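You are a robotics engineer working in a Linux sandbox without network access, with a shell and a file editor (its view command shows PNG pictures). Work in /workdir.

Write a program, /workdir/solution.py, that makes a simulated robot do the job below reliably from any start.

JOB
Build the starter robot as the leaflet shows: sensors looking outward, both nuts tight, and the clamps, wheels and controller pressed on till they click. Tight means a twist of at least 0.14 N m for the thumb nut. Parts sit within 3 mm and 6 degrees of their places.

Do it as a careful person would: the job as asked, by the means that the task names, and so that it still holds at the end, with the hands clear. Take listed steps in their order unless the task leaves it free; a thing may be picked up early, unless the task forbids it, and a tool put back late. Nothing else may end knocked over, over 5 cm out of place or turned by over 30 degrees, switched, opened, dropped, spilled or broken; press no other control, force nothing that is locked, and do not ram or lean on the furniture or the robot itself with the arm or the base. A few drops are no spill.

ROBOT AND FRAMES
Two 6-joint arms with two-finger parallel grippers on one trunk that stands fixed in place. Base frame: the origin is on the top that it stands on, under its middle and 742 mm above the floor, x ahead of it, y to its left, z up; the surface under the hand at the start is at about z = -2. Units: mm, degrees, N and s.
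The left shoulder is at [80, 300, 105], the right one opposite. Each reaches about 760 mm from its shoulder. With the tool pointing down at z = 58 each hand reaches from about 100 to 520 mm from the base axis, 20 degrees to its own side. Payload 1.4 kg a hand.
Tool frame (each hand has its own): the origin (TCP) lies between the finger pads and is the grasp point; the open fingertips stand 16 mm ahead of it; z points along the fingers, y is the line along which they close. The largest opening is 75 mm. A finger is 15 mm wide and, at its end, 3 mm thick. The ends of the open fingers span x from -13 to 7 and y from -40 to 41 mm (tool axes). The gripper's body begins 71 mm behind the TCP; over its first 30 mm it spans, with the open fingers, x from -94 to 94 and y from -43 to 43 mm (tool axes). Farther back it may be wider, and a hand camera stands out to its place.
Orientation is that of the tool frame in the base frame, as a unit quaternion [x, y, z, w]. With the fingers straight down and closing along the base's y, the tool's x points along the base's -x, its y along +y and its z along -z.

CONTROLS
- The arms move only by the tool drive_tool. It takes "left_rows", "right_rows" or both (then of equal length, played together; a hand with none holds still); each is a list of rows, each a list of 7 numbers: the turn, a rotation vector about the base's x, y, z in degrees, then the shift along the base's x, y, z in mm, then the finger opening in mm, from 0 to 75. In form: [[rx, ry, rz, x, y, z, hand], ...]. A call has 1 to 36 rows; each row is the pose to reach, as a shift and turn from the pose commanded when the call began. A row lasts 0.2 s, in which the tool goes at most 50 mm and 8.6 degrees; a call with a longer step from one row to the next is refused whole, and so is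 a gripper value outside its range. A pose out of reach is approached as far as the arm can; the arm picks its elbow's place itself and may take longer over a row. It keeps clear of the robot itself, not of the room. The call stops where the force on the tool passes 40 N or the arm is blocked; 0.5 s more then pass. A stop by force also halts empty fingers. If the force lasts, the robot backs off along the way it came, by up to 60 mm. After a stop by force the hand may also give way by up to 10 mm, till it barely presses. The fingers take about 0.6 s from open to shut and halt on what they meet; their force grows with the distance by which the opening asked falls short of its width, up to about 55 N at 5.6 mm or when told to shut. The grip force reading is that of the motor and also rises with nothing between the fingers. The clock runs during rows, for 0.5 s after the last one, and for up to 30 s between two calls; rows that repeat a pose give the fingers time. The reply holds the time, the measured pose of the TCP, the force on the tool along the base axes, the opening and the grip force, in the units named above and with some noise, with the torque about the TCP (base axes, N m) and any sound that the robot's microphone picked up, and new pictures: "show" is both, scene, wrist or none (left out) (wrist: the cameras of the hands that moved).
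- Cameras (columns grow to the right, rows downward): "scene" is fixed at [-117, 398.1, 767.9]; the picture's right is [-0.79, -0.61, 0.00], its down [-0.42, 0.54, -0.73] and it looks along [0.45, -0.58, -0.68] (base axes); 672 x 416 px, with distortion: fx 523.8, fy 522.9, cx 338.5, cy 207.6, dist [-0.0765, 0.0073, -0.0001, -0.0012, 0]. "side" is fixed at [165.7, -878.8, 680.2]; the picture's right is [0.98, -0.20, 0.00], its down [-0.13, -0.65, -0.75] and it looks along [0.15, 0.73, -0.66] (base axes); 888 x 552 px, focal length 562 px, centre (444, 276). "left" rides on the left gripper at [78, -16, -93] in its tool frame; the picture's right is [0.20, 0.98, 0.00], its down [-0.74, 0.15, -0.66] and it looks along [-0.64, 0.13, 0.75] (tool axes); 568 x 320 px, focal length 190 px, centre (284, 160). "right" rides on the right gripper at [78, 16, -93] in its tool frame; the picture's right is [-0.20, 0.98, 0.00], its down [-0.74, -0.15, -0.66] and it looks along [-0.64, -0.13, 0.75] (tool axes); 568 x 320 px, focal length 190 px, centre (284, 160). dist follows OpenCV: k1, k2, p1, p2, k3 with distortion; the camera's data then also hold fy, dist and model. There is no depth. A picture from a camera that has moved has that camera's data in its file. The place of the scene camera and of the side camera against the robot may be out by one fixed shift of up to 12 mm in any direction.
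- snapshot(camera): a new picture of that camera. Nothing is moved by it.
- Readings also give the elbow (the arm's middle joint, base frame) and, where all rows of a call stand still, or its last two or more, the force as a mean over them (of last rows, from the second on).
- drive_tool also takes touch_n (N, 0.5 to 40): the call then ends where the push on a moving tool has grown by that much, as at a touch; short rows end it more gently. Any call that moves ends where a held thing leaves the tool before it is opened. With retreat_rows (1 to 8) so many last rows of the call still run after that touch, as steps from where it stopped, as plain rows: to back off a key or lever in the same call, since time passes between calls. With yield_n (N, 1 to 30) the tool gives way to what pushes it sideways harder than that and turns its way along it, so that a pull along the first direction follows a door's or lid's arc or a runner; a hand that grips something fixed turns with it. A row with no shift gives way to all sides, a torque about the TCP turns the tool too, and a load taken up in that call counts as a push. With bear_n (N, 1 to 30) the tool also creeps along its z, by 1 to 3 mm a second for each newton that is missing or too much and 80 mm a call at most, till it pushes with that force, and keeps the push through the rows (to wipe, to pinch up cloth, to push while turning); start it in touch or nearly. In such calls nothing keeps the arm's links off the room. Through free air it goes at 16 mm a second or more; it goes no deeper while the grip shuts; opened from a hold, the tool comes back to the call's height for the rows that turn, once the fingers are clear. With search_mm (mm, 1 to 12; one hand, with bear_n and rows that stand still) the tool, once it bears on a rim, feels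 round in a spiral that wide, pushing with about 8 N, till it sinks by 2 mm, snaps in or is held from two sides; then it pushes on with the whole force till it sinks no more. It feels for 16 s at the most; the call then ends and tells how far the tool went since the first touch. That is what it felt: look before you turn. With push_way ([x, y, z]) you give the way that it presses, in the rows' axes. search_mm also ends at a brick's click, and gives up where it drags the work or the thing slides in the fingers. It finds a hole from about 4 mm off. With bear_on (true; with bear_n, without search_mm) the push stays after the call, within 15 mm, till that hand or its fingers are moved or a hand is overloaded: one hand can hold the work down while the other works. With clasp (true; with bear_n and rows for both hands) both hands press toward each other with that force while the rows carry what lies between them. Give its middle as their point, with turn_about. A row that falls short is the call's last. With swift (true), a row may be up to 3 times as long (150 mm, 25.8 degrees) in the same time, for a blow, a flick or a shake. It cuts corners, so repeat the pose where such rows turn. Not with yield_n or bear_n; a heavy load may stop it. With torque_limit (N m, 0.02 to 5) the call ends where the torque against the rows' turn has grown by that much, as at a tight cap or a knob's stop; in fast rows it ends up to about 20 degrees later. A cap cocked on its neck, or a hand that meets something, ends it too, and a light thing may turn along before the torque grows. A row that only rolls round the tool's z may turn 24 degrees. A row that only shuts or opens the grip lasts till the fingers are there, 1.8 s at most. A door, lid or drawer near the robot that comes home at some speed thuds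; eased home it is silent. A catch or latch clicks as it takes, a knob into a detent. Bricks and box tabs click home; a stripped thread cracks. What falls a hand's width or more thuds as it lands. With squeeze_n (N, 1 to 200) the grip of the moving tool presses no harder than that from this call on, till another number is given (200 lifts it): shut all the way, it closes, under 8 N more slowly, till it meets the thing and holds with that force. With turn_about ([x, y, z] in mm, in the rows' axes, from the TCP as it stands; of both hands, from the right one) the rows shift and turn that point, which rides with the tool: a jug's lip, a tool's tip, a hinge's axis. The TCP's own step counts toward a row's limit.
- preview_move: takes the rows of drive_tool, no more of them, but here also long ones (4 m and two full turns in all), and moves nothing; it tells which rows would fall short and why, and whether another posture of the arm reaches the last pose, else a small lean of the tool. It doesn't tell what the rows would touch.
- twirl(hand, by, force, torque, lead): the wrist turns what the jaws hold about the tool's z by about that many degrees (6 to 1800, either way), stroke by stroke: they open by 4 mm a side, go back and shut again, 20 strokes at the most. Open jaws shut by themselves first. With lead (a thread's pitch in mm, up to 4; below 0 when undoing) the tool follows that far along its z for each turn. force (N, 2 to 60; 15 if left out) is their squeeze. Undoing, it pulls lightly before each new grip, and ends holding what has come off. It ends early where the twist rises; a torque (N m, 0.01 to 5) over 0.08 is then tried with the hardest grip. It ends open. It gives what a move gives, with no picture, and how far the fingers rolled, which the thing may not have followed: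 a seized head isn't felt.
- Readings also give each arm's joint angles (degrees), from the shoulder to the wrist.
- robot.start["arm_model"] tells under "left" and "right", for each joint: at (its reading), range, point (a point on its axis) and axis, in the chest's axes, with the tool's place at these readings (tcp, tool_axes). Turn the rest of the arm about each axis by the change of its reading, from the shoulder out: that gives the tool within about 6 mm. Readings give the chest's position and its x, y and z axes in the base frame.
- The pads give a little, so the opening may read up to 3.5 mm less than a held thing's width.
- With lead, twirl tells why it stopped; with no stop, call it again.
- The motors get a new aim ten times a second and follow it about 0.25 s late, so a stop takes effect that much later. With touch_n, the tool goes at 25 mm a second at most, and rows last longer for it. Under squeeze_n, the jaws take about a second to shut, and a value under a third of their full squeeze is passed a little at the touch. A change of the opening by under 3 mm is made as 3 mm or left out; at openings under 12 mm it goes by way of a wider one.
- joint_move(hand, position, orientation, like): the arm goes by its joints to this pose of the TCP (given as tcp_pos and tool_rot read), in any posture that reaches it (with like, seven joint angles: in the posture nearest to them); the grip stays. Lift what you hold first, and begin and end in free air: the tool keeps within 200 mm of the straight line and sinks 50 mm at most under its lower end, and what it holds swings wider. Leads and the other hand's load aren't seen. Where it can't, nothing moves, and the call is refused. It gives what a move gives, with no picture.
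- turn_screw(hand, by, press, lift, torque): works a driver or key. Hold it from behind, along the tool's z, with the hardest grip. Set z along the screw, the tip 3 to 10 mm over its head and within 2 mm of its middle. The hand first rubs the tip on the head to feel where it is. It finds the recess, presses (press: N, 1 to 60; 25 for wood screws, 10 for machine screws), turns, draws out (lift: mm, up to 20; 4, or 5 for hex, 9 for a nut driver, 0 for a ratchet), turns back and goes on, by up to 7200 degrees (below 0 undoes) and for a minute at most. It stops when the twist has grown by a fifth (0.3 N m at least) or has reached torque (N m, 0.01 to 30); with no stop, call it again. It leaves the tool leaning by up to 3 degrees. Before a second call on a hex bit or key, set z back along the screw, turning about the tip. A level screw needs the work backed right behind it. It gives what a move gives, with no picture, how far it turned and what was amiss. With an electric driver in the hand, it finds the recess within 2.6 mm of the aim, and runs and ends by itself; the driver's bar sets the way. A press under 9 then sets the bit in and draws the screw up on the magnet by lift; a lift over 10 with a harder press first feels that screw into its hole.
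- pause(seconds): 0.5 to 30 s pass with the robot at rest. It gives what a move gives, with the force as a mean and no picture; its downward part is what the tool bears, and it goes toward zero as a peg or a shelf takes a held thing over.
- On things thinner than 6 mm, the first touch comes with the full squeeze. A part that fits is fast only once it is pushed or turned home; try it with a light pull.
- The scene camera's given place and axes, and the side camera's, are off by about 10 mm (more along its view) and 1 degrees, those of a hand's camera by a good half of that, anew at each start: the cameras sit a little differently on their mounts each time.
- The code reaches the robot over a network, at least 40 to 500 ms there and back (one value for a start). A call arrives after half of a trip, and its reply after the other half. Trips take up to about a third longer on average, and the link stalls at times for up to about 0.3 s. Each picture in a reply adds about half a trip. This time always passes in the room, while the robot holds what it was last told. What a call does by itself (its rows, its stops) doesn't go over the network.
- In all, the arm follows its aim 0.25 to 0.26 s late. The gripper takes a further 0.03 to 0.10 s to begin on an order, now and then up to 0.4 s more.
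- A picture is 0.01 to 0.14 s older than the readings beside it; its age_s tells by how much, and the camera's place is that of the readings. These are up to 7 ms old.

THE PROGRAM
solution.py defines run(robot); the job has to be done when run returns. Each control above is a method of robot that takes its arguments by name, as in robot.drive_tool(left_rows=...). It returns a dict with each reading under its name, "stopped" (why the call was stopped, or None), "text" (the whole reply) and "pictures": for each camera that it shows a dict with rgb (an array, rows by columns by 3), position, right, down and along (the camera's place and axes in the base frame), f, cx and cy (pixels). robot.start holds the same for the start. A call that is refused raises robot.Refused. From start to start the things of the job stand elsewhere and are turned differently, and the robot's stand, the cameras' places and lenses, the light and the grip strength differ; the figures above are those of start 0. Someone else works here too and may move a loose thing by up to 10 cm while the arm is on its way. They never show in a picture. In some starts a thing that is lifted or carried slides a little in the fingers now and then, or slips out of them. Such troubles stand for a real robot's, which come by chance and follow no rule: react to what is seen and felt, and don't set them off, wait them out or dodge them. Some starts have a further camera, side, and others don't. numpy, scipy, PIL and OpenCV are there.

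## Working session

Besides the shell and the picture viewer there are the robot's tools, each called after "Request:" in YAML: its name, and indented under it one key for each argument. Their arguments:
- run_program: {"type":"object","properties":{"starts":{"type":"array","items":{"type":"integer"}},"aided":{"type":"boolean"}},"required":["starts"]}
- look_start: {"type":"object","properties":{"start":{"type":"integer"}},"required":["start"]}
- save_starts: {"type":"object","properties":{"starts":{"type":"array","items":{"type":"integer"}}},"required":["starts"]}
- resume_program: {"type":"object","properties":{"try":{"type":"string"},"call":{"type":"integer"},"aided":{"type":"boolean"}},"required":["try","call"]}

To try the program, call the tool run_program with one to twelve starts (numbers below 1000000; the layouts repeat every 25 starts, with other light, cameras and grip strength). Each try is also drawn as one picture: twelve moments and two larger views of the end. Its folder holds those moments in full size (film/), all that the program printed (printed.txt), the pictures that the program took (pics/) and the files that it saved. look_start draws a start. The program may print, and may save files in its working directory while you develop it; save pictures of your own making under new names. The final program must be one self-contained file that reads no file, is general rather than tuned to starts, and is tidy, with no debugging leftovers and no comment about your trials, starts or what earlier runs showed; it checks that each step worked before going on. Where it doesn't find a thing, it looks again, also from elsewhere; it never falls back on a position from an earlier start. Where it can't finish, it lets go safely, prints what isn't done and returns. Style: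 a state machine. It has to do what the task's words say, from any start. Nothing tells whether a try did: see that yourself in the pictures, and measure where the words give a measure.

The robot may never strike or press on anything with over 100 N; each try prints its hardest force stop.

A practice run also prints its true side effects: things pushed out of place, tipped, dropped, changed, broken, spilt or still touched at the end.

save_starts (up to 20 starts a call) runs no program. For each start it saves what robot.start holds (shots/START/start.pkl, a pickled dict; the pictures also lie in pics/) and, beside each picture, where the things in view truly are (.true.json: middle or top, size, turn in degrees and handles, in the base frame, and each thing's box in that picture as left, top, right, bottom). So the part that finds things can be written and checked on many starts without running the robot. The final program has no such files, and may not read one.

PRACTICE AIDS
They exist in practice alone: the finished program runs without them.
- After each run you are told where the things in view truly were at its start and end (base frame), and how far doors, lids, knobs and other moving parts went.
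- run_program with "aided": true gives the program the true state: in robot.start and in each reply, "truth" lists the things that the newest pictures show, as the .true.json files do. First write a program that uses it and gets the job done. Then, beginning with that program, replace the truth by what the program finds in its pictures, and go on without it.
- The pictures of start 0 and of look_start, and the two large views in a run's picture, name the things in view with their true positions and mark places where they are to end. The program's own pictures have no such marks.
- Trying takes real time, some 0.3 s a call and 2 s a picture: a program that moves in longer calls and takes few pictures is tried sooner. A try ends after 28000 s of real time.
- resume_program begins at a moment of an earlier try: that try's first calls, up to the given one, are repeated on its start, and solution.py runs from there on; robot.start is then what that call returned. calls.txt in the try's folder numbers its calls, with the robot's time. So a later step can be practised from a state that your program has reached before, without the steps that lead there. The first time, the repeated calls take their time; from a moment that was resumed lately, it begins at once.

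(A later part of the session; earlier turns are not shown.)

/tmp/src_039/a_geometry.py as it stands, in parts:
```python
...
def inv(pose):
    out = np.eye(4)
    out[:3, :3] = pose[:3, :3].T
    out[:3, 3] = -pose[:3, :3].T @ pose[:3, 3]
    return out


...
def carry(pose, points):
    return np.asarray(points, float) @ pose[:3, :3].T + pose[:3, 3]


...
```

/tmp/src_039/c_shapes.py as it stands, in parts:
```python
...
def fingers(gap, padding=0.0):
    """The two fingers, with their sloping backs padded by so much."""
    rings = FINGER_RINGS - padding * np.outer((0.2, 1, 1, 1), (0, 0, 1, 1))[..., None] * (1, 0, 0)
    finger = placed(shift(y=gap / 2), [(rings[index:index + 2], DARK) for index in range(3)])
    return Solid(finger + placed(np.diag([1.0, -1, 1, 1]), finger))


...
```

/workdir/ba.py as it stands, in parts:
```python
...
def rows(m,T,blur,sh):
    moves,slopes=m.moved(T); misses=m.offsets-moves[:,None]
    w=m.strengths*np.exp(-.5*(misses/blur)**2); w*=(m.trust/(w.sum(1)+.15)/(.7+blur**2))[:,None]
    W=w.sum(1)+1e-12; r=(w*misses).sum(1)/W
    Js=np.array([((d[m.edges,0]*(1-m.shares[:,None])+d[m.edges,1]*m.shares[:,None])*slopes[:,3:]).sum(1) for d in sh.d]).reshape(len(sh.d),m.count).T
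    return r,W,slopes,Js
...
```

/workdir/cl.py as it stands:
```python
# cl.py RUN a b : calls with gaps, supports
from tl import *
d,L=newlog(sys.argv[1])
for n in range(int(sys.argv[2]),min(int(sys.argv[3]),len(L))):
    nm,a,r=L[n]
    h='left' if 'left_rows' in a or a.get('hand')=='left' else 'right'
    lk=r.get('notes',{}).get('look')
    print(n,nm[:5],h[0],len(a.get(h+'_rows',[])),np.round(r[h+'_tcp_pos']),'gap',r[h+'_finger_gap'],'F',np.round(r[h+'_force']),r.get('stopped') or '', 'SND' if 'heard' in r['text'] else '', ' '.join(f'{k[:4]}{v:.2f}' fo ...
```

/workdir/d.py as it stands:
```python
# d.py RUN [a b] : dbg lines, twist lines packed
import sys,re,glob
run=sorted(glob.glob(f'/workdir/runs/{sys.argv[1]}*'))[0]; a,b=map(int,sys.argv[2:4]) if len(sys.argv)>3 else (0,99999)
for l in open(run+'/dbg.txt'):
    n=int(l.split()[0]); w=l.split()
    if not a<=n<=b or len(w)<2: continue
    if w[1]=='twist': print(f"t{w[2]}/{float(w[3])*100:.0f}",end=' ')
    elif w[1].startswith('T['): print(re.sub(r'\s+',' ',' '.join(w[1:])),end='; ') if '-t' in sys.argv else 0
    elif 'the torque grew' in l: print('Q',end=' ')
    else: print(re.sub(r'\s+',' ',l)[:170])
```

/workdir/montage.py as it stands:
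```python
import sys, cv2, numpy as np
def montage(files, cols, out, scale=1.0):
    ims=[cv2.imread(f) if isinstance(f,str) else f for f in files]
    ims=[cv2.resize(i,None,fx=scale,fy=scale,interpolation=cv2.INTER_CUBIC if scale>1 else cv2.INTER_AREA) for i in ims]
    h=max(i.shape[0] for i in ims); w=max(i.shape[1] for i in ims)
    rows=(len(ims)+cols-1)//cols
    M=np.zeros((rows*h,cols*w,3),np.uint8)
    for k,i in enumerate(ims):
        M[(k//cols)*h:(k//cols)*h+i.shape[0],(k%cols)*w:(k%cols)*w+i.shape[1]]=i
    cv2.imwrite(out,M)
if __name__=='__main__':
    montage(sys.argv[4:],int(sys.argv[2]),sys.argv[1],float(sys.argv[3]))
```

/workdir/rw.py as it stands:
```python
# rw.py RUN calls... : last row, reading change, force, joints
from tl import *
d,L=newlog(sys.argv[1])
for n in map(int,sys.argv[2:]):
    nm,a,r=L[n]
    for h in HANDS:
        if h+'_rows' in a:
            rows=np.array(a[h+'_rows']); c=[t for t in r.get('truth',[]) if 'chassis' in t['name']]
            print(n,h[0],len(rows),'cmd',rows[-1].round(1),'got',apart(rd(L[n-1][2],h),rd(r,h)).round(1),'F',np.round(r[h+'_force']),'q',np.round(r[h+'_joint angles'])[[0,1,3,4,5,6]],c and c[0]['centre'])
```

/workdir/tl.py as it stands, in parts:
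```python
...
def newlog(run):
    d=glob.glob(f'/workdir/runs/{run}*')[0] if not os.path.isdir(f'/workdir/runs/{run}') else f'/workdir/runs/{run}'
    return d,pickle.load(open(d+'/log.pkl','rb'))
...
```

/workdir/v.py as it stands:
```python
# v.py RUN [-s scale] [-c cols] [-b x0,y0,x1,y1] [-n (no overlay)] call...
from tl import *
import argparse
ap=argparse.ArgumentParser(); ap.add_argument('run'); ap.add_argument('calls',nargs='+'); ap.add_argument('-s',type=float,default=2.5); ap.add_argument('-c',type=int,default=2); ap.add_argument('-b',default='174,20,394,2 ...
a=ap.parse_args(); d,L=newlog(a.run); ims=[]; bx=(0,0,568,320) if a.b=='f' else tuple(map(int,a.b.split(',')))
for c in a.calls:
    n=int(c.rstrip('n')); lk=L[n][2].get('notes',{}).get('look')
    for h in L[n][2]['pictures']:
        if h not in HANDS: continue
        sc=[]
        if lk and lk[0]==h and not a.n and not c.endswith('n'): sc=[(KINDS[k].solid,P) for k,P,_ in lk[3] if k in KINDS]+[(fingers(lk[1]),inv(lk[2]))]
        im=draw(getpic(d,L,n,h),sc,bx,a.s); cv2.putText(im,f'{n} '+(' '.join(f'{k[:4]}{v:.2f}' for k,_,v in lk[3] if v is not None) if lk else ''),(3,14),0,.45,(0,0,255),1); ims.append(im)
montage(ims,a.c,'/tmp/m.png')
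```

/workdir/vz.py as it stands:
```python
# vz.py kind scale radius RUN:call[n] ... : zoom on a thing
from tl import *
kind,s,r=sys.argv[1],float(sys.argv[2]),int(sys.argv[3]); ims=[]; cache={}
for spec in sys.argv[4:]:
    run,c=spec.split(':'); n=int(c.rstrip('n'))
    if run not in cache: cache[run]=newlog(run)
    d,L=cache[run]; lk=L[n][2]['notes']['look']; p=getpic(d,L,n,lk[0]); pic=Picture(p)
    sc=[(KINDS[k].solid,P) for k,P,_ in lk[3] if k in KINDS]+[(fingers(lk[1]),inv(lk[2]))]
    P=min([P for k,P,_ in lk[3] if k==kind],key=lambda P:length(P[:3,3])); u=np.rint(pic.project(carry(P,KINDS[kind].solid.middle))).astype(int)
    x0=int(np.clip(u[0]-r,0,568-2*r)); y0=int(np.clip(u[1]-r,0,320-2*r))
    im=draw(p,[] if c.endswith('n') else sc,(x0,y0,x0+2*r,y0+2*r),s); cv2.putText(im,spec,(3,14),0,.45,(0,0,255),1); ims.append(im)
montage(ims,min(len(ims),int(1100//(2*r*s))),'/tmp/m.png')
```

```bash
cd /workdir && cat src/j_plans.py
```

```text
# ------------------------------------------------------------------ choosing arms, grasps and places

LOOSE, HOVER = 3.0, 50.0
RELAY_COST = 12.0
FOOTPRINT = np.vstack([np.linspace(a, b, 9) for a, b in itertools.pairwise(
    [(30, -60, 0), (46, -44, 0), (59, 8, 0), (59, 48, 0), (46, 60, 0), (0, 60, 0), (-46, 60, 0), (-59, 48, 0), (-59, 8, 0), (-46, -44, 0), (-30, -60, 0), (30, -60, 0)])])
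ELBOW_ROOM = np.vstack([FOOTPRINT[::5], [(x, y, 0) for x in (-80, 80) for y in (5, 28, 50)]])
HULL_CORNERS = HAND_HULL.corners[ConvexHull(HAND_HULL.corners).vertices]


@dataclass(eq=False)
class Stance:
    """How an arm holds a part at a station: the grasp, the twin of the part that it is taken on, and the fingers' opening."""
    station: "Station"
    arm: Arm
    grasp: Grasp
    twin: np.ndarray
    gap: float
    cost: float = 0.0


class Station:
    """A pose of a part and the ways in which the arms can hold it there; their room is checked when they are asked for."""

    def __init__(self, room, kind, pose, obstacles, cost=0.0, seat=None, rest=None, lies=None):
        self.room, self.kind, self.pose, self.obstacles, self.checked = room, kind, pose, obstacles, {}
        self.seat, self.rest, self.lies = seat, rest, lies
        self.tools = (pose @ np.array(kind.twins))[None] @ np.array([grasp.tool for grasp in kind.grasps])[:, None]
        self.hovers, self.way_in = self.tools @ shift(z=-HOVER), shift(z=12)
        lean = np.arccos(np.clip(-self.tools[..., 2, 2], -1, 1)) / RAD
        cost = cost + (lean / (11 if seat else 20)) ** 2 + np.array([grasp.pinch.cost / 2 for grasp in kind.grasps])[:, None]
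        cost = cost + room.dice.uniform(0, 4 * room.setbacks, cost.shape)
        if seat:
            chassis = pose @ inv(seat.pose)
            self.hovers = shift(*chassis[:3, :3] @ seat.way * (seat.entry + 3) + (0, 0, 25)) @ self.tools
            self.tools = shift(*chassis[:3, :3] @ seat.way * seat.short) @ self.tools
            self.way_in = shift(*chassis[:3, :3] @ seat.way * (seat.entry + 7 - seat.short))
            cost = cost + 1 - self.tools[..., :2, 0] @ unit(chassis[:2, 3] - pose[:2, 3])
        height = (self.tools[..., 2, :3] @ HULL_CORNERS.T).min(-1) + self.tools[..., 2, 3] - room.world.table
        self.costs = []
        for arm in room.arms:
            off = room.world.state[FIRST[arm.hand] + OFFSETS]
            spare = np.minimum(*(joint_room(inverse(arm.hand, tools) - off) for tools in (self.tools, self.hovers)))
            crowded = np.maximum(320 - length(pose[:2, 3] - BASE[room.other(arm).hand][:2]), 0) / 6
            self.costs.append(np.where((spare > 4) & (lean < (3 if seat and seat.hold == "thread" else 62)) & (height > 2), cost + crowded + np.maximum(16 - spare, 0) ** 2 / 40, np.inf))
        self.bounds = np.min(self.costs, axis=2)

    def surcharge(self, costs):
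        """Adds to what each arm's stances cost."""
        self.costs = [old + new for old, new in zip(self.costs, costs)]
        self.bounds = np.min(self.costs, axis=2)

    def best(self, side, index):
        """The cheapest stance with room for this arm and grasp, or None."""
        if (side, index) not in self.checked:
            arm, grasp, costs = self.room.arms[side], self.kind.grasps[index], self.costs[side][index]
            pinch, best = grasp.pinch, None
            rooms = {LOOSE: 0} if self.seat else {pinch.room: 0, pinch.room / 2: pinch.room / 2}
            for twin, (room, extra) in itertools.product(np.argsort(costs), rooms.items()):
                if costs[twin] + extra >= (best.cost if best else np.inf):
                    continue
                tool, hover = self.room.over_floor(self.tools[index, twin], pinch), self.hovers[index, twin]
                spare = AMPLE if tool[2, 3] - self.tools[index, twin, 2, 3] < 5 else -1
                for pose in (tool, between(tool, hover, 0.3), hover, self.way_in @ tool):
                    spare = min(spare, self.room.clearance(arm, pose, pinch.width + room, self.obstacles)) if spare > -1 else spare
                cost = costs[twin] + extra + 6 * max(1.5 - spare, 0)
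                if spare > (-0.5 if self.seat else 0.5) and cost < (best.cost if best else np.inf):
                    best = Stance(self, arm, grasp, self.kind.twins[twin], pinch.width + room, cost)
            self.checked[side, index] = best
            self.bounds[side, index] = best.cost if best else np.inf
        return self.checked[side, index]


class InHand:
    """Stands for the station of a part that an arm holds already."""

    def __init__(self, arm):
        self.bounds = np.full((len(HANDS), len(arm.held.kind.grasps)), np.inf)
        misses = [length(to_step(arm.held.offset @ grasp.tool)) for grasp in arm.held.kind.grasps]
        key = HANDS.index(arm.hand), np.argmin(misses)
        self.bounds[key], self.checked = 0, {key: Stance(self, arm, arm.grasp, SAME, 0)}

    def best(self, side, index):
        return self.checked[side, index]


def carry_costs(heres, theres):
    """The least that it can cost to carry a part from each of some stations to each of others."""
    bounds = np.array([there.bounds for there in theres]).reshape(len(theres), -1)
    return np.array([(here.bounds.ravel() + bounds).min(1) for here in heres])


def settle(here, there):
    """The two stances that seem cheapest for a carry, or None if they had yet to be checked."""
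    key = np.unravel_index((here.bounds + there.bounds).argmin(), here.bounds.shape)
    if key in here.checked and key in there.checked:
        return here.best(*key), there.best(*key)
    if here.best(*key):
        there.best(*key)
    return None


def first_carry(starts, goals, relays=(), stops=0):
    """The cost and the first two stances of the cheapest way from a start to a goal with so many stops at relays."""
    legs = list(zip([starts] + [[take for _, take in relays]] * stops, [[put for put, _ in relays]] * stops + [goals]))
    while starts and goals and (relays or not stops):
        totals, sources = np.zeros(len(starts)), []
        for heres, theres in legs:
            costs = totals[:, None] + carry_costs(heres, theres)
            totals = costs.min(0)
            sources.append(costs.argmin(0))
        if np.isinf(totals.min()):
            break
        index, carries = totals.argmin(), []
        for (heres, theres), source in zip(legs[::-1], sources[::-1]):
            carries.append(settle(heres[source[index]], theres[index]))
            index = source[index]
        if all(carries):
            return totals.min(), carries[-1]
    return np.inf, None


def awkwardness(chassis):
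    """How badly the chassis stands for one hand to work on its rear while the other holds its front."""
    rear, front, costs = carry(chassis, (0, 45, 0))[:2], carry(chassis, (0, -17, 0))[:2], []
    for worker, helper in itertools.permutations(BASE[hand][:2] for hand in HANDS):
        strains = np.maximum(np.abs([length(rear - worker) - 320, length(front - helper) - 440]) - (60, 90), 0) / 25
        facing = np.arccos(np.clip(unit(front - rear) @ unit(unit(helper - front) + unit(rear - worker)), -1, 1)) / RAD
        costs.append(strains @ strains + (facing / 20) ** 2)
    return min(costs)


class Planner(Surveyor):
    @property
    def chassis(self):
        return self.all_of(KINDS["chassis"])[0]

    def over_floor(self, tool, pinch):
        """The tool's pose, raised as far as its fingertips need to clear the floor of the pinch."""
        lowest = carry(tool, finger_shape(round(pinch.gap))[0].corners)[:, 2].min()
        return shift(z=max(self.world.table + pinch.floor - lowest, 0)) @ tool

    def room_at(self, points, *ignored):
        """How far each of these points on the table is from the nearest thing."""
        outlines = [carry(pose, kind.skeleton) for kind, pose in self.obstacles(*ignored)]
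        outlines += [FOOTED.skeleton(15), CELLS[self.unexplained() > 0.25]]
        behind = carry(inv(self.pose(self.leaflet)), points)[:, 1] > -30
        return KDTree(np.vstack(outlines)[:, :2]).query(points[:, :2])[0] * (self.kit_area(points) > 0.4) * ~behind

    def free_spots(self, kind, *ignored):
        """Roomy places that were seen to be bare and that one arm or both reach well, each with a cost."""
        room = self.room_at(CELLS, *ignored) - kind.solid.radius
        strain = [(np.maximum(np.abs(length(CELLS[:, :2] - BASE[hand][:2]) - 330) - 70, 0) / 50) ** 2 for hand in HANDS]
        cost = np.where(room > 18, (np.maximum(70 - room, 0) / 25) ** 2 + 30 * np.maximum(0.8 - self.shown, 0), np.inf)
        cost += length(CELLS - self.middle(self.chassis)) / 150
        spots = {}
        for wanted in (*strain, sum(strain)):
            total = cost + wanted
            for _ in range(3):
                spots[total.argmin()] = cost[total.argmin()]
                total = np.where(length(CELLS - CELLS[total.argmin()]) < 60, np.inf, total)
        return [(CELLS[index], cost) for index, cost in spots.items()]

    def relays(self, kind, *ignored):
        """Pairs of stations at which a part can be put down, if need be leaning so that it tips upright, and taken again."""
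        obstacles, pairs = self.obstacles(*ignored), []
        for ((x, y, _), cost), (rest, leans) in itertools.product(self.free_spots(kind, *ignored), kind.stands()):
            for yaw in np.arange(0, kind.period(rest), 45):
                lies = shift(x, y, self.world.table) @ turn(z=yaw) @ rest
                take = Station(self, kind, lies, obstacles)
                for lean in leans:
                    pose = lies @ turn(*lean)
                    pose = shift(z=self.world.table - carry(pose, kind.solid.corners)[:, 2].min()) @ pose
                    pairs.append((Station(self, kind, pose, obstacles, RELAY_COST + cost + (length(lean) / 9) ** 2, rest=rest, lies=lies), take))
        return pairs

    def seat_stations(self, seats):
        """The stations of those seats to which nothing on the table bars the way."""
        chassis, others = self.pose(self.chassis), self.obstacles(self.chassis, *self.fitted)

        def free(seat):
            poses = [chassis @ shift(*np.multiply(seat.way, height)) @ seat.pose for height in (2, seat.entry, seat.entry + 9)]
            return all(gap_between((seat.kind.solid, seat.kind.skeleton), (kind.solid, kind.skeleton), inv(pose) @ other) > 4
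                       for pose in poses for kind, other in others)

        return [Station(self, seat.kind, chassis @ seat.pose, self.obstacles(), seat=seat) for seat in seats if free(seat)]

    def plan_slide(self):
        """The part by which to slide the chassis over the table to a handier pose, and the stances at both ends."""
        handle = next((thing for thing in self.fitted if thing.kind is KINDS["deck"]), self.chassis)
        built, start = [self.chassis, *self.fitted], self.pose(self.chassis)
        offset, steps = inv(start) @ self.pose(handle), np.arange(-150, 151, 15)
        moves = [(shift(x, y) @ start @ turn(z=yaw), np.hypot(x, y) / 60 + abs(yaw) / 90)
                 for x in steps for y in steps for yaw in range(-105, 106, 15) if np.hypot(x, y) + abs(yaw) >= 30]
        rooms = self.room_at(np.vstack([carry(pose, ELBOW_ROOM) for pose, _ in moves]), *built).reshape(len(moves), -1).min(1)
        costs = [cost + awkwardness(pose) + max(25 - room, 0) ** 2 / 30 for (pose, cost), room in zip(moves, rooms)]
        moves = [(costs[index], moves[index][0]) for index in np.argsort(costs)]
        moves = moves[:200] + moves[200:3000:6]
        swept = [carry(between(start, pose, share), FOOTPRINT) for _, pose in moves for share in np.linspace(0, 1, 9)]
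        rooms = self.room_at(np.reshape(swept, (-1, 3)), *built).reshape(-1, 9, len(FOOTPRINT)).min(2)
        tight = np.maximum(np.minimum(rooms[:, 0], 16) - rooms.min(1), 0) ** 2 / 12 + 4 * (rooms[:, 1:] < 4).sum(1) ** 2
        obstacles = self.obstacles(*built)
        goals = [Station(self, handle.kind, moves[index][1] @ offset, obstacles, moves[index][0] + tight[index])
                 for index in np.argsort([cost for cost, _ in moves] + tight)[:120]]
        here = Station(self, handle.kind, start @ offset, self.obstacles(handle))
        here.surcharge([np.inf if arm.held else 0 for arm in self.arms])
        stances = first_carry([here], goals)[1]
        if not stances:
            raise Trouble("the chassis cannot be brought to a handier place")
        log("slide", stances[0].arm.hand, apart(start, stances[1].station.pose @ inv(offset)), round(awkwardness(start)), round(awkwardness(stances[1].station.pose @ inv(offset))), round(stances[1].cost))
        return handle, *stances

    def stance_at(self, kind, pose, *ignored):
        """The best stance for taking hold of a part at this pose."""
        station = Station(self, kind, pose, self.obstacles(*ignored))
        stances = first_carry([station], [station])[1]
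        if not stances:
            raise Awkward(f"no hand gets at the {kind.name}")
        return stances[0]

    def plan_rest(self, arm):
        """The stance in which to put down what an arm holds."""
        stances = first_carry([InHand(arm)], [put for put, _ in self.relays(arm.held.kind)])[1]
        if not stances:
            raise Trouble(f"there is no place to put the {arm.held.kind.name}")
        return stances[1]

    def plan(self, seats):
        """The part to take next for one of these seats, and the stances to take it and to put it."""
        kind = seats[0].kind
        starts = ({InHand(arm): arm.held for arm in self.arms if arm.held} or
                  {Station(self, kind, self.pose(thing), self.obstacles(thing), 5 * (not thing.sure)): thing
                   for thing in self.all_of(kind) if self.loose(thing)})
        goals, relays = self.seat_stations(seats), None
        if not first_carry(goals, goals)[1]:
            raise Awkward(f"no hand gets at the place of the {kind.name}")
        cost, stances = first_carry(list(starts), goals)
        for stops in (1, 2, 3):
            if cost > (RELAY_COST + 8) * stops ** 2:
                relays = relays or self.relays(kind)
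                cost, stances = min((cost, stances), first_carry(list(starts), goals, relays, stops), key=lambda way: way[0])
        if not stances:
            raise Trouble(f"no {kind.name} can be brought to its place")
        log("plan", kind.name, round(cost), stances[0].arm.hand, self.middle(starts[stances[0].station])[:2], stances[1].station.pose[:2, 3], tilts(stances))
        return starts[stances[0].station], *stances
```

```bash
cd /workdir && cat > /tmp/a.py <<'E'
from tl import *
for s in (1,5,10,16):
    d,L=newlog(f'040_start{s}')
    for n,(nm,a,r) in enumerate(L):
        lk=r.get('notes',{}).get('look')
        if not lk: continue
        h=lk[0]; rows=a.get(h+'_rows')
        if rows and len(rows)==1 and abs(rows[0][6]-18.6)<.01:
            P=[P for k,P,_ in lk[3] if k=='controller']
            if not P: continue
            T=inv(P[0])@inv(lk[2])
            c=carry(T,fingers(lk[1]).corners); i=c[:,2].argmin()
            print(s,n,'gap',lk[1],L[n+1][2][h+'_finger_gap'],'lowest',c[i].round(1),'tilt',round(np.degrees(np.arccos(-T[2,2]))))
E
cp /tmp/a.py t_tmp.py; python3 t_tmp.py
```

```text
1 600 gap 20.3 20.0 lowest [-13.2  -1.5   8.8] tilt 34
1 613 gap 20.5 20.2 lowest [12.5 -2.2  8.4] tilt 34
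1 635 gap 20.5 20.2 lowest [-13.3  -2.5   8.3] tilt 34
1 649 gap 20.3 20.2 lowest [-13.3  -1.8   8.4] tilt 34
5 586 gap 20.2 20.0 lowest [-9.6 -0.4 10.3] tilt 23
5 606 gap 20.2 20.2 lowest [9.8 1.1 6.2] tilt 22
5 630 gap 20.2 20.0 lowest [9.6 0.5 5.2] tilt 22
5 644 gap 20.2 20.0 lowest [-9.6  4.9  5.7] tilt 22
10 834 gap 20.3 19.9 lowest [-13.   -6.4   9.1] tilt 11
10 849 gap 20.2 19.8 lowest [12.1 -7.  10.8] tilt 11
10 860 gap 20.4 20.0 lowest [12.9 -5.8  8.8] tilt 11
10 876 gap 20.2 20.0 lowest [12.4 -6.7  9.2] tilt 11
10 888 gap 20.2 20.0 lowest [12.8 -6.2  9.1] tilt 12
10 901 gap 20.2 20.0 lowest [12.9 -6.6  9.4] tilt 11
16 586 gap 18.2 13.1 lowest [12.2 -7.6 11.5] tilt 0
16 773 gap 20.1 19.9 lowest [-10.1   2.2   8.7] tilt 11
16 787 gap 20.1 19.9 lowest [-12.3   3.4  10.3] tilt 0
16 804 gap 20.1 19.9 lowest [9.5 0.6 9.6] tilt 22
16 820 gap 19.9 19.9 lowest [-9.5  1.9 10.2] tilt 11
```

```bash
cd /workdir && python3 d.py 040_start16 570 766 | cut -c1-110 | awk 'NR<=40 || /TROUBLE|plan|set/'; python3 d.py 040_start10 | grep -v "^t" | tail -42 | head -30 | cut -c1-110
```

```text
t15/26 579 plan controller 2 left [475.1 152.5] [336. 135.3] [0, 0] 
589 picked -0.5 [-0.1 -0.2 0. 0.3 0.1 1.2] 
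595 above [ 0.2 -0.1 0.2 0.2 -0.1 8.9] T[336, 99, 16]3/0 - 
596 in [-0. -0.3 0.2 0.4 -0.1 8.4] [-0.1 0.1 1.3] T[336, 99, 16]3/0 - 
601 wiggled [-1.2 -1.6 0.2 -1. 3. 7.8] [ 0.3 -2.1 3. ] T[335, 100, 16]3/0 - 
602 in [-0.2 -0.4 -0.1 0.4 -0.1 7.4] [-1.6 1.1 1.7] T[335, 100, 16]3/0 - 
605 wiggled [-0.7 -1.1 -0.1 0.7 1.5 7.4] [ 0.5 -1.2 3.9] T[335, 100, 16]3/0 - 
606 in [-0.2 -0.5 0. 0.5 0.1 7.3] [-1.1 1.5 2.4] T[335, 100, 16]3/0 - 
609 above [-0. 0.7 -0. -0.1 -0.3 7.7] T[333, 99, 16]3/0 - 
610 in [-0.1 0.4 0.2 0.6 0.3 7.7] [-0.1 -0.8 2.4] T[333, 99, 16]3/0 - 
612 wiggled [-0.2 -0.1 0.2 -1.1 -1.1 7.5] [ 1.2 -1.5 2.6] T[332, 97, 16]3/0 - 
613 in [0.1 0.2 0. 0.6 0.2 7.7] [-1. 0.1 -0.1] T[332, 97, 16]3/0 - 
618 wiggled [-0.9 -1.2 -0.2 -0.9 2.1 7.5] [ 1.4 -0.5 1.4] T[332, 98, 16]3/0 - 
619 in [-0.2 -0.1 -0.2 0.6 0.2 7.5] [-1.5 0.2 0.4] T[332, 98, 16]3/0 - 
626 above [-0.2 -0.1 -0. -0.9 0.1 10. ] T[332, 98, 16]3/0 - 
627 in [ 0.2 -0.3 0.2 0.5 0.1 8.3] [0. 0.7 2.3] T[331, 98, 16]3/0 - 
628 in [ 0.3 -0.3 0.2 0.4 0.1 8.3] [-0.7 0.8 1.3] T[331, 98, 16]3/0 - 
631 wiggled [-0.2 -0.9 0.2 1.1 1.4 8.1] [ 0.5 -1.8 2.8] T[331, 98, 16]3/0 - 
632 in [ 0.2 -0.3 -0.2 0.6 0.2 7.8] [-0.8 0.8 1.2] T[331, 98, 16]3/0 - 
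636 wiggled [-0.1 -1.4 -0.3 -2.2 -1.7 7.7] [ 1.9 -0.3 2. ] T[330, 97, 16]3/0 - 
637 in [ 0.4 -0.7 -0.2 0.5 0.3 7.6] [-0.6 0.3 2.1] T[330, 97, 16]3/0 - 
644 above [ 0.1 0. 0. 0.7 1.3 10. ] T[330, 97, 16]3/0 - 
645 in [ 0.1 -0.3 0.2 0.4 1. 7.7] [-0.5 0.6 3.6] T[331, 97, 16]3/0 - 
646 in [-0. -0.3 0.2 0.5 1.2 7.4] [ 0.6 -0.4 3.5] T[331, 97, 16]3/0 - 
648 wiggled [ 0.2 -0.5 0.3 -0.4 -0. 7.5] [1.1 1.5 2. ] T[331, 97, 16]3/0 - 
649 in [ 0.1 -0.4 0.2 0.4 1.3 7.7] [ 0.3 -1.6 3.1] T[331, 97, 16]3/0 - 
653 wiggled [ 1.2 -0.2 0.1 -0.9 -1.1 7. ] [-0.3 2.4 2.4] T[331, 97, 16]3/0 - 
654 in [ 0.7 -0.7 0.2 0.3 1. 7.2] [ 0.4 -0.4 4.7] T[331, 97, 16]3/0 - 
661 above [-0.1 -0. 0.3 0.4 1.2 9.2] T[327, 86, 17]3/1 - 
662 in [-0.1 -0.2 0.3 0.3 1.2 7.4] [0.5 0.3 0.6] T[327, 84, 16]3/0 - 
663 in [ 0.1 -0.1 0.3 0.4 0.9 7.2] [0.2 0.2 1.7] T[327, 84, 16]3/0 - 
666 wiggled [ 0.3 -1.1 -0.3 -1.3 -1. 7.4] [ 1.9 -0.7 0. ] T[326, 83, 16]2/0 - 
667 in [ 0.5 -0.6 -0.1 0.3 1.2 7.7] [ 0.1 -0.3 0.2] T[326, 83, 16]2/0 - 
671 wiggled [ 1.3 0.1 -0.1 2. -1.2 7.4] [-0.6 1.1 0.5] T[328, 82, 16]2/0 - 
672 in [ 0.4 -0.5 -0.1 0.3 1.1 7.6] [-0.1 -1. 1.8] T[328, 82, 16]2/0 - 
677 above [-0.2 -0.2 0. -0.4 1.7 9.6] T[326, 82, 16]3/0 - 
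677 TROUBLE Trouble('the controller does not go in') [('deliver', 2306), ('fit', 2078)] 
679 plan controller 4 left [326.3 121.1] [327.2 118.4] [0] 
683 above [ 0.3 0.1 0.1 -0.1 0.2 9.4] T[326, 82, 16]3/0 - 
684 in [-0.2 -0.3 -0.4 0.5 0.2 7.3] [ 1.1 -0.8 4.8] T[326, 82, 16]3/0 - 
756 TROUBLE Trouble('the controller does not go in') [('deliver', 2306), ('fit', 2078)] 
763 set 1.1 
766 plan controller 10 left [435.1 200.3] [322.1 122.7] [-11, -11] 
216 picked -0.8 [ 0. -0.6 0.1 -0.2 0. 1.6] 
224 above [-0.1 -0.1 0.2 -0.1 0. 13. ] T[402, -29, 16]164/0 [ 1 0 12]/0 
225 in [-0. 0.1 0.1 -0.7 -0.1 10.8] [-0.3 0. 0. ] T[402, -29, 16]164/0 [ 0 -1 10]/0 
226 in [ 0. 0.1 -0. -0.1 -0.3 7.1] [ 0.4 0.3 -0.4] T[402, -29, 16]164/0 [ 0 -1 6]/0 
227 in [ 0.1 0.1 0. -0.4 -0.2 4.4] [-2.9 2. -0.2] T[402, -29, 16]164/0 [ 0 -1 4]/0 
228 in [ 0.1 0.1 -0.1 -0.2 -0.2 1.7] [0.3 1.6 0.3] T[402, -29, 16]164/0 [ 0 -1 2]/0 
229 in [ 0.1 -0. -0.2 -0.5 -0.1 0.2] [-3. 1.6 0.2] T[402, -29, 16]164/0 [-1 0 0]/0 
230 in [ 0.2 0.4 -0.1 -0.3 -0.2 0.3] [ 1.2 -0.9 2.8] T[402, -29, 16]164/0 [ 0 -1 0]/1 
232 pushed [ 0.1 0.4 0.1 0.6 -0.5 0.8] 6 T[402, -29, 16]165/0 [ 1 -1 0]/1 
234 release 10.0 0.2 
235 fitted deck True 0.5 0.65 T[402, -29, 16]165/0 [1 0 0]/0 
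235 plan nut 0 right [ 254.5 -236.9] [416.3 -91.4] [0, 0] 
245 picked -1.5 [-0. -0.1 -0. -0.7 0. -0.2] 
249 above [ 0.1 -0.1 0.1 0.2 0.5 8.7] T[402, -28, 16]165/0 [1 0 9]/0 
250 in [-0.1 0.1 -0.1 0.2 0.4 5.2] [ 1. -0.2 -0.1] T[402, -28, 16]165/0 [0 0 5]/1 
251 in [-0.1 0.1 -0.2 0.2 0.5 5. ] [ 0. -0.3 0.7] T[402, -28, 16]165/0 [0 0 5]/1 
253 release 10.0 -0.5 
254 fitted nut False 5.4 0.59 T[402, -29, 16]165/0 [0 0 5]/0 
254 brace ('left', 13) 152 
390 picked -1.2 [-0. 0. 0. -1.9 0. 0.8] 
395 set -0.3 
396 release 7.0 -0.1 
398 plan nut 1 right [ 363.8 -173.5] [347.8 -72.8] [0, 0] 
410 picked -1.5 [-0. 0. 0. 0.3 0.1 1.6] 
418 above [-0.2 0. 0.2 -0.9 -0.8 15.3] T[401, -32, 16]160/0 - 
419 in [-0.2 0.1 -0.2 -0.2 -0.2 9.3] [-0.5 0.1 0.2] T[401, -32, 16]160/0 - 
420 in [-0.1 -0. -0.2 0.4 -0.1 6.4] [-0.1 0.5 0.1] T[402, -32, 16]160/0 - 
421 in [-0.2 0. 0.1 -0.1 -0.2 5.4] [-0.4 0.2 -0.1] T[402, -32, 16]160/0 - 
423 release 10.0 0.5 
424 fitted nut False 5.8 0.66 T[401, -32, 16]160/0 - 
```

```bash
cd /workdir && python3 cl.py 040_start16 588 597 | cut -c1-110; python3 vz.py controller 3.5 52 040_start16:590n 040_start16:591n 040_start16:596n 040_start16:590 040_start16:591 040_start16:596 2>&1 | tail -3; ls pics | head -40
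```

```text
588 drive l 3 [470. 134.  28.] gap 13.1 F [-0. -0. -0.]   
589 drive l 3 [469. 134.  60.] gap 13.1 F [ 1.  0. -1.]   chas0.46 cont0.51 moto0.56 sens0.49
590 drive l 16 [332. 117.  94.] gap 13.1 F [ 1. -0. -0.]   chas0.57 clam0.50 cont0.45 sens0.78 sens0.68
591 drive l 5 [332. 116.  73.] gap 13.1 F [-0. -0.  0.]   chas0.55 clam0.56 cont0.40 sens0.77 sens0.70
592 drive l 3 [332. 117.  65.] gap 13.1 F [ 1. -1.  1.]   chas0.56 cont0.45 moto0.66 sens0.80 sens0.69
593 drive l 2 [332. 118.  63.] gap 13.1 F [-2.  2. -1.]   chas0.53 cont0.48 moto0.69 sens0.76 sens0.67
594 drive l 2 [332. 117.  63.] gap 13.1 F [-1.  1. -1.]   chas0.53 cont0.50 moto0.57 sens0.74 sens0.64
595 drive l 2 [332. 117.  63.] gap 13.1 F [0. 0. 0.]   chas0.54 cont0.44 moto0.65 sens0.76 sens0.70
596 drive l 4 [332. 117.  63.] gap 13.1 F [-0.  0.  1.]   chas0.53 cont0.47 moto0.67 sens0.77 sens0.69
```

View /tmp/m.png

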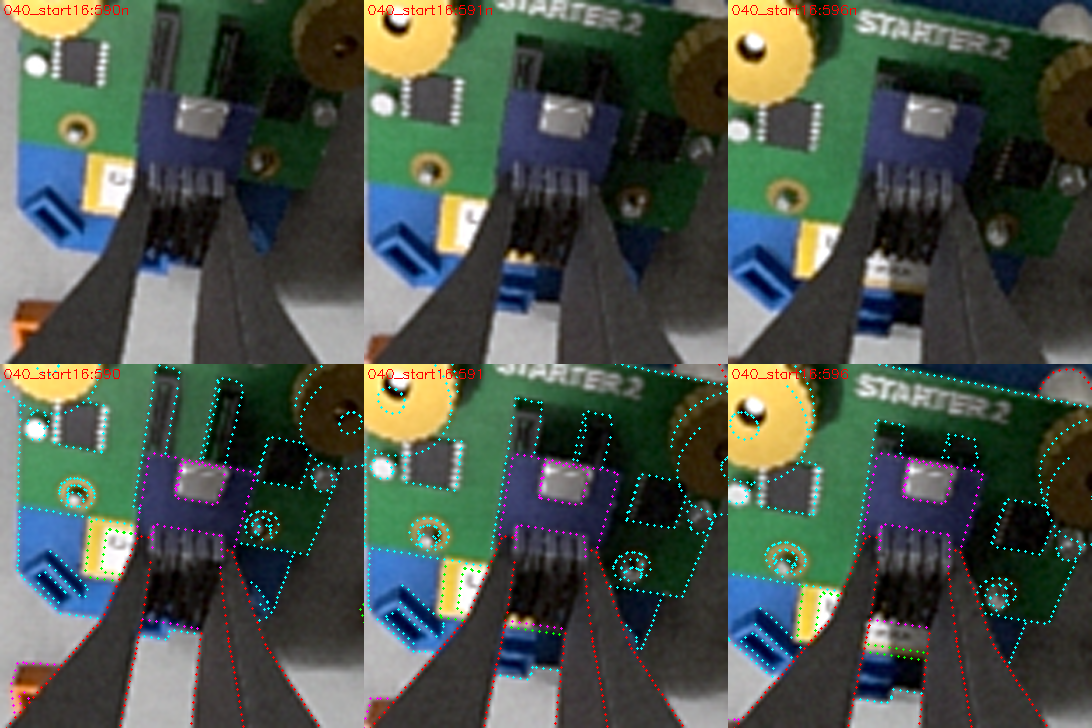

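```bash
cd /workdir && python3 d.py 040_start6 | cut -c1-125 | tail -32; echo ----; python3 d.py 040_start2 | cut -c1-125 | tail -24
```

```text
145 TROUBLE Lost('the chassis is not where it was') [('fasten', 2333), ('press_again', 2140), ('straddle', 1887), ('watch', 1
162 > the left upper arm leant on something, up to 15 N 
164 > left hand out of reach, approached as far as the arm can: row 5 (row 5: the arm would meet the robot's body; short by 4
168 > left hand out of reach, approached as far as the arm can: row 3 (row 3: the arm would meet the robot's body; short by 6
170 > left hand out of reach, approached as far as the arm can: row 2 (row 2: the arm would meet the robot's body; short by 4
172 > left hand out of reach, approached as far as the arm can: row 2 (row 2: the arm would meet the robot's body; short by 4
172 TROUBLE Trouble('the chassis was not found') [('seek_chassis', 2285)] 
174 > left hand out of reach, approached as far as the arm can: row 2 (row 2: the arm would meet the robot's body; short by 4
176 > left hand out of reach, approached as far as the arm can: row 2 (row 2: the arm would meet the robot's body; short by 4
179 > left hand out of reach, approached as far as the arm can: row 2 (row 2: the arm would meet the robot's body; short by 4
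182 > left hand out of reach, approached as far as the arm can: row 2 (row 2: the arm would meet the robot's body; short by 4
184 > left hand out of reach, approached as far as the arm can: row 2 (row 2: the arm would meet the robot's body; short by 4
186 > left hand out of reach, approached as far as the arm can: row 1 (row 1: the arm would meet the robot's body; short by 8
188 > left hand out of reach, approached as far as the arm can: row 1 (row 1: the arm would meet the robot's body; short by 6
190 > left hand out of reach, approached as far as the arm can: row 1 (row 1: the arm would meet the robot's body; short by 4
192 > left hand out of reach, approached as far as the arm can: row 1 (row 1: the arm would meet the robot's body; short by 3
194 > left hand out of reach, approached as far as the arm can: row 2 (row 2: the arm would meet the robot's body; short by 7
196 > left hand out of reach, approached as far as the arm can: row 2 (row 2: the arm would meet the robot's body; short by 4
198 > left hand out of reach, approached as far as the arm can: row 1 (row 1: the arm would meet the robot's body; short by 6
198 TROUBLE Trouble('the chassis was not found') [('seek_chassis', 2285)] 
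200 > left hand out of reach, approached as far as the arm can: row 2 (row 2: the arm would meet the robot's body; short by 4
202 > left hand out of reach, approached as far as the arm can: row 1 (row 1: the arm would meet the robot's body; short by 5
204 > left hand out of reach, approached as far as the arm can: row 1 (row 1: the arm would meet the robot's body; short by 5
206 > left hand out of reach, approached as far as the arm can: row 2 (row 2: the arm would meet the robot's body; short by 4
208 > left hand out of reach, approached as far as the arm can: row 2 (row 2: the arm would meet the robot's body; short by 4
210 > left hand out of reach, approached as far as the arm can: row 1 (row 1: the arm would meet the robot's body; short by 8
212 > left hand out of reach, approached as far as the arm can: row 1 (row 1: the arm would meet the robot's body; short by 6
214 > left hand out of reach, approached as far as the arm can: row 1 (row 1: the arm would meet the robot's body; short by 4
216 > left hand out of reach, approached as far as the arm can: row 2 (row 2: the arm would meet the robot's body; short by 9
218 > left hand out of reach, approached as far as the arm can: row 1 (row 1: the arm would meet the robot's body; short by 7
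220 > left hand out of reach, approached as far as the arm can: row 5 (row 5: the arm would meet the robot's body; short by 1
223 TROUBLE Trouble('the chassis was not found') [('seek_chassis', 2285)] 
----
103 fitted motor True 0.0 0.26 T[347, -84, 40]133/36 [-3 0 23]/76 
103 plan clamp 27 right [ 520.1 -360.2] [ 410. -206.9] [-34, 34] 
105 TROUBLE Lost('the clamp is not where it was') [('take', 2301), ('pick', 1896), ('straddle', 1887), ('watch', 1877)] 
105 plan clamp 43 right [206.6 -77.7] [ 410. -200.] [11, 11] 
105 TROUBLE Trouble('the left arm cannot get out of the way') [('take', 2301), ('pick', 1896), ('straddle', 1887), ('travel',
105 plan clamp 48 right [206.6 -77.7] [ 410. -200.] [0, 0] 
108 TROUBLE Lost('the clamp is not where it was') [('take', 2301), ('pick', 1896), ('straddle', 1887), ('watch', 1877)] 
112 plan clamp 53 right [ 513.1 -378.6] [ 285. -400.] [0, 0] 
121 TROUBLE Trouble('something keeps the fingers from the clamp') [('take', 2301), ('pick', 1896), ('straddle', 1892)] 
123 plan clamp 54 right [ 506.1 -373.7] [ 385. -225.] [0, 0] 
135 picked -0.9 [-0.1 -0.4 0.1 -2.3 0. 2.2] 
140 set 1.5 
141 release 10.0 0.3 
143 plan clamp 39 right [ 381.9 -224.3] [ 285. -406.9] [-34, 34] 
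155 picked -0.9 [ 0.1 0.4 -0. 3. -0.4 4.3] 
160 set -2.5 
161 release 10.0 0.0 
163 plan clamp 6 right [ 284.7 -404. ] [303.4 -93.5] [0, 0] 
172 picked -0.5 [ 0.1 -0.1 -0. -0.4 -0.2 0.3] 
173 TROUBLE Lost('the chassis is not where it was') [('deliver', 2306), ('fit', 2073), ('watch', 1877)] 
176 plan clamp 3 right [265.7 54.6] [ 251.4 -119.2] [0] 
182 TROUBLE Lost('the chassis is not where it was') [('deliver', 2306), ('fit', 2076), ('line_up', 1989), ('watch', 1877)] 
189 set -0.7 
190 release 9.2 0.1 
```

```bash
cd /workdir && python3 d.py 040_start6 40 146 | cut -c1-118 | grep -v "^[0-9]* >" | tail -42; echo ----; python3 d.py 040_start2 50 104| cut -c1-118 | tail -26
```

```text
41 wiggled [-0.3 -1.9 -0.1 -3.1 2.4 3.4] [-1.1 -0.7 1. ] T[358, -83, 23]-176/0 [1 0 3]/87 
42 in [-0.5 -0.5 -0.1 1.1 -0.3 3.6] [1.1 1.1 2.7] T[358, -83, 24]-176/2 [1 0 2]/88 
44 pushed [-0.4 -0.9 -0. 0.6 -0.4 3.2] 20 T[358, -83, 23]-176/0 [0 0 3]/85 
49 wiggled [-0.4 -1.5 0. -3.2 3. 3.1] [-1.9 -0.4 0.9] T[361, -84, 23]-175/0 [0 0 3]/84 
50 in [-0.3 -0. -0.5 1.1 -0.7 3.1] [1.9 0.3 5. ] T[360, -84, 24]-175/1 [0 0 2]/86 
52 pushed [-0.4 -0. -0.3 0.6 -0.5 3. ] 27 T[361, -84, 23]-175/0 [1 0 3]/85 
58 wiggled [-0.1 -1.5 -0.5 -4.1 2.5 3.2] [-2.3 -0.2 1. ] T[364, -85, 23]-175/0 [0 1 4]/83 
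59 in [-0.2 -0.5 -0.3 1.5 -0.5 3. ] [0.4 0.3 4.7] T[364, -86, 24]-175/2 [1 0 2]/84 
61 pushed [-0.2 -0.8 -0.1 1. -0.5 2.7] 33 T[364, -86, 23]-175/0 [1 0 3]/82 
63 release 4.0 0.1 
64 fitted motor True 1.8 0.5 T[364, -85, 23]-175/0 [1 1 3]/82 
64 plan motor 20 right [168.7 124.7] [ 374.8 -114. ] [-11, -11] 
77 picked -0.7 [ 0.3 0.2 -0.3 0. -0.6 -0.1] 
85 above [-0.1 -0.1 0.3 -1.2 -0.4 12.2] T[364, -85, 23]-175/0 [ 0 1 12]/90 
86 in [-0.4 0.5 -0.3 -2.6 -1.8 9.9] [-0.2 0. -0.3] T[364, -85, 23]-175/0 [-2 0 10]/90 
87 in [-0.3 0.2 0.2 -1.5 -2.1 7.1] [0.2 0.9 0.2] T[364, -85, 23]-175/0 [ 0 -1 7]/90 
88 in [-0.3 0.3 0.4 -0.4 -1.2 4. ] [ 0.5 -0.2 0.9] T[364, -85, 23]-176/0 [0 0 4]/90 
89 in [-0.3 0.8 -0.2 -0.7 -1. 3.3] [ 1.8 -0.1 3.2] T[363, -85, 23]-176/0 [-1 0 3]/89 
91 pushed [-0.1 1. -0.2 -0.5 -0.9 3.4] 15 T[364, -85, 23]-176/0 [0 0 3]/89 
94 wiggled [-0.2 1.1 -0.3 0.9 2.4 3.6] [1. 0.1 0. ] T[362, -87, 23]-176/0 [ 0 -1 3]/89 
95 in [ 0. 0.7 -0.1 -0.5 -0.7 3.5] [-0.5 -1.2 1.3] T[362, -86, 23]-176/0 [-1 0 3]/89 
97 pushed [ 0. 0.8 -0.3 -0.5 -0.8 3.4] 20 T[362, -86, 23]-176/0 [0 0 3]/89 
101 wiggled [-0.4 1.7 -0.1 2. 2. 3.7] [1.1 2. 1.3] T[359, -87, 23]-175/0 [0 0 3]/88 
102 in [-0. 0.8 -0.1 -0.4 -0.7 3.4] [-2.8 -2.5 2.1] T[359, -87, 23]-176/0 [-1 0 3]/89 
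104 pushed [ 0. 1.2 -0.1 -0.4 -0.8 3.6] 27 T[360, -87, 23]-175/0 [1 0 3]/89 
108 wiggled [-0.8 1.9 -0.2 1.4 1.8 3.5] [2.1 0.4 2.7] T[358, -88, 23]-176/0 [0 0 3]/88 
109 in [ 0. 0.8 0.1 -0.4 -0.7 3.6] [-1.8 -1.2 1.5] T[358, -88, 23]-176/0 [0 0 3]/89 
111 pushed [ 0.3 0.7 0. -0.5 -0.7 3.3] 36 T[358, -88, 23]-176/0 [0 0 3]/89 
113 release 4.0 -1.3 
116 fitted motor False 3.6 0.55 T[359, -86, 23]-175/0 [1 0 3]/89 
126 release 6.0 0.8 
127 fitted motor False 3.4 0.57 T[359, -89, 23]-178/0 [0 1 3]/89 
127 TROUBLE Trouble('the motor is not fast') [('fasten', 2335)] 
140 release 5.0 1.1 
141 fitted motor False 3.4 0.27 T[329, -82, 38]-178/2 [ 0 0 -3]/91 
141 TROUBLE Trouble('the motor is not fast') [('fasten', 2335)] 
145 TROUBLE Lost('the chassis is not where it was') [('fasten', 2333), ('press_again', 2140), ('straddle', 1887), ('wa
----
55 picked -0.7 [ 0.1 -0.5 -0.1 -0.7 -0. 1. ] 
63 above [ 0.3 1.2 -0.1 -0.8 1.6 14.7] T[354, -81, 24]135/0 [ 0 1 14]/88 
64 in [ 0.1 -0.3 0.1 -0.3 1.5 8.4] [-0.7 -0.6 -1. ] T[354, -81, 24]135/0 [1 1 9]/90 
65 in [ 0.1 -0.1 0.3 -1.1 1.5 6.5] [0.3 0.4 0.5] T[354, -81, 24]135/0 [0 1 7]/90 
66 in [-0.1 -0. 0.1 -0.8 0.1 3.3] [ 0.8 -0.7 -0.7] T[353, -81, 24]134/0 [1 0 3]/90 
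67 in [ 0. 0.2 0.6 -0.9 -0.2 2.1] [0.7 0. 2.6] T[352, -79, 24]134/0 [0 1 2]/89 
68 in [-0.1 0.1 0.4 -1. -0.1 1.5] [ 0. -0.6 0.8] T[352, -79, 24]133/0 [0 0 2]/89 
70 pushed [-0.1 0.2 -0.1 -1.1 0.4 -1.3] 15 T[351, -79, 24]133/0 [-1 0 -1]/90 
72 release 2.0 0.4 
73 fitted motor True 0.1 0.46 T[350, -80, 24]133/0 [ 0 0 -1]/90 
73 plan motor 0 right [ 239.1 -222.7] [298.6 -84.9] [0, 0] 
85 picked -0.7 [ 0. -0. -0. -1.7 -0.2 -1.1] 
92 above [ 0.2 0. 0.1 1.1 0.4 10.7] T[350, -80, 24]133/0 [-1 0 11]/90 
93 in [ 0.2 -0.1 0. 0.8 1. 8.2] [-0.3 0.4 1.2] T[350, -80, 24]133/0 [-1 0 9]/90 
94 in [ 0.3 0.1 -0.1 1.4 1.4 4.7] [0.7 0. 0.8] T[350, -81, 24]133/0 [-1 1 5]/90 
95 in [ 0.2 -0.1 -1. 1.3 -0. 2.1] [-0.1 0.8 0.5] T[352, -83, 24]134/0 [ 0 -1 3]/90 
96 in [ 0. -0.2 0. 1.4 0.1 1.1] [-0.3 0.8 1.3] T[352, -83, 24]134/0 [-1 0 2]/90 
98 pushed [ 0.2 -0.5 -0. 1.5 0.1 -1.4] 15 T[352, -83, 24]134/0 [ 0 1 -1]/90 
100 release 3.0 -1.7 
103 fitted motor True 0.0 0.26 T[347, -84, 40]133/36 [-3 0 23]/76 
103 plan clamp 27 right [ 520.1 -360.2] [ 410. -206.9] [-34, 34] 
```

```bash
cd /workdir && python3 cl.py 040_start2 95 104 | cut -c1-100; python3 rw.py 040_start2 97 98 99 100 101 102 103 | cut -c1-220; python3 v.py 040_start2 98n 103n -s 2.2 -b 174,30,404,230;  python3 cl.py 040_start6 102 117 | cut -c1-100;
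```

```text
95 drive r 5 [310. -64.  43.] gap 15.3 F [-0.  1.  0.]   chas0.58 sens0.44 moto0.51 deck0.27 whee0.7
96 drive r 4 [310. -64.  42.] gap 15.3 F [-0.  1.  1.]   chas0.56 sens0.43 moto0.48 deck0.28 whee0.7
97 drive r 7 [306. -64.  37.] gap 15.3 F [ 1.  2. 13.]   
98 drive r 7 [309. -64.  40.] gap 15.3 F [2. 2. 1.]   chas0.57 sens0.40 moto0.48 deck0.29 whee0.77
99 drive r 1 [309. -64.  40.] gap 15.3 F [-0.  0. -0.]   
100 drive r 1 [308. -64.  41.] gap 17.3 F [-1.  1.  0.]   
101 drive r 1 [309. -64.  40.] gap 15.3 F [-1. -1. -1.]   
102 drive r 1 [308. -64.  40.] gap 16.0 F [-0. -1. -1.]   
103 drive r 7 [308. -66.  80.] gap 16.0 F [ 1.  2. -2.]   chas0.18 sens0.47 moto0.26 deck0.41 whee0.
97 r 7 cmd [ -4.    8.2  -0.3 -27.6 -15.4 -29.2   0. ] got [-0.1  1.1  0.2 -3.9  0.3 -5.1] F [ 1.  2. 13.] q [ 51.  13. 110.  51.  90. -85.] [352.0, -83.0, 24.0]
98 r 7 cmd [ 4.3 -7.1  0.4 23.8 17.6 28.   0. ] got [ 0.1 -0.7  0.1  2.9  0.2  2.7] F [2. 2. 1.] q [ 51.  13. 110.  51.  90. -86.] [352.0, -83.0, 24.0]
99 r 1 cmd [ 0.1 -0.7 -0.1  2.9  0.2  2.7  0. ] got [-0.2 -0.2 -0.   0.  -0.6  0.2] F [-0.  0. -0.] q [ 51.  13. 110.  51.  91. -86.] [352.0, -83.0, 24.0]
100 r 1 cmd [ 0.  0.  0.  0.  0.  0. 19.] got [-0.1  0.1  0.1 -0.3  0.4  0.8] F [-1.  1.  0.] q [ 51.  13. 110.  51.  91. -86.] [352.0, -83.0, 24.0]
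101 r 1 cmd [0. 0. 0. 0. 0. 0. 0.] got [ 0.   0.  -0.1  0.1 -0.3 -0.2] F [-1. -1. -1.] q [ 51.  13. 110.  51.  91. -86.] [352.0, -83.0, 24.0]
102 r 1 cmd [ 0.   0.   0.   0.   0.   0.  16.5] got [-0.  -0.   0.1 -0.3  0.5  0. ] F [-0. -1. -1.] q [ 51.  13. 110.  51.  91. -86.] [352.0, -83.0, 24.0]
103 r 7 cmd [-0.3  0.3  0.  -0.1 -1.1 44.6 16.5] got [-0.6  0.5 -0.1  0.  -2.5 39.5] F [ 1.  2. -2.] q [ 51.  11. 103.  61.  91. -86.] [347.0, -84.0, 40.0]
102 drive r 4 [ 386. -103.   37.] gap 15.3 F [-3. -2.  2.]   sens0.82 chas0.57 spac0.67 clam0.64 mot
103 drive r 11 [ 382. -105.   32.] gap 15.3 F [-0. -1. 24.]   
104 drive r 11 [ 386. -103.   37.] gap 15.3 F [2. 1. 1.]   sens0.83 chas0.56 spac0.62 clam0.66 moto0
105 drive r 2 [ 386. -103.   37.] gap 15.3 F [-1. -1.  2.]   
106 drive r 2 [ 387. -104.   37.] gap 15.3 F [2. 2. 2.]   
107 drive r 2 [ 387. -105.   37.] gap 15.3 F [1. 1. 1.]   
108 drive r 2 [ 385. -106.   37.] gap 15.3 F [2. 0. 3.]   
109 drive r 4 [ 385. -104.   37.] gap 15.3 F [-2. -1.  2.]   sens0.82 chas0.57 spac0.64 clam0.63 mot
110 drive r 15 [ 378. -105.   27.] gap 15.3 F [ 2. -1. 28.]   
111 drive r 14 [ 384. -104.   37.] gap 15.3 F [-1. -1.  2.]   sens0.80 chas0.57 spac0.62 clam0.65 mo
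112 drive r 2 [ 385. -104.   38.] gap 15.3 F [1. 0. 1.]   
113 drive r 1 [ 385. -103.   38.] gap 18.7 F [ 0. -0. -0.]   
114 drive r 1 [ 384. -103.   38.] gap 15.3 F [1. 0. 1.]   
115 drive r 1 [ 385. -102.   39.] gap 18.4 F [0. 1. 0.]   
116 drive r 7 [ 375. -103.   80.] gap 18.4 F [ 0.  0. -1.]   sens0.79 chas0.60 spac0.73 clam0.65 mot
```

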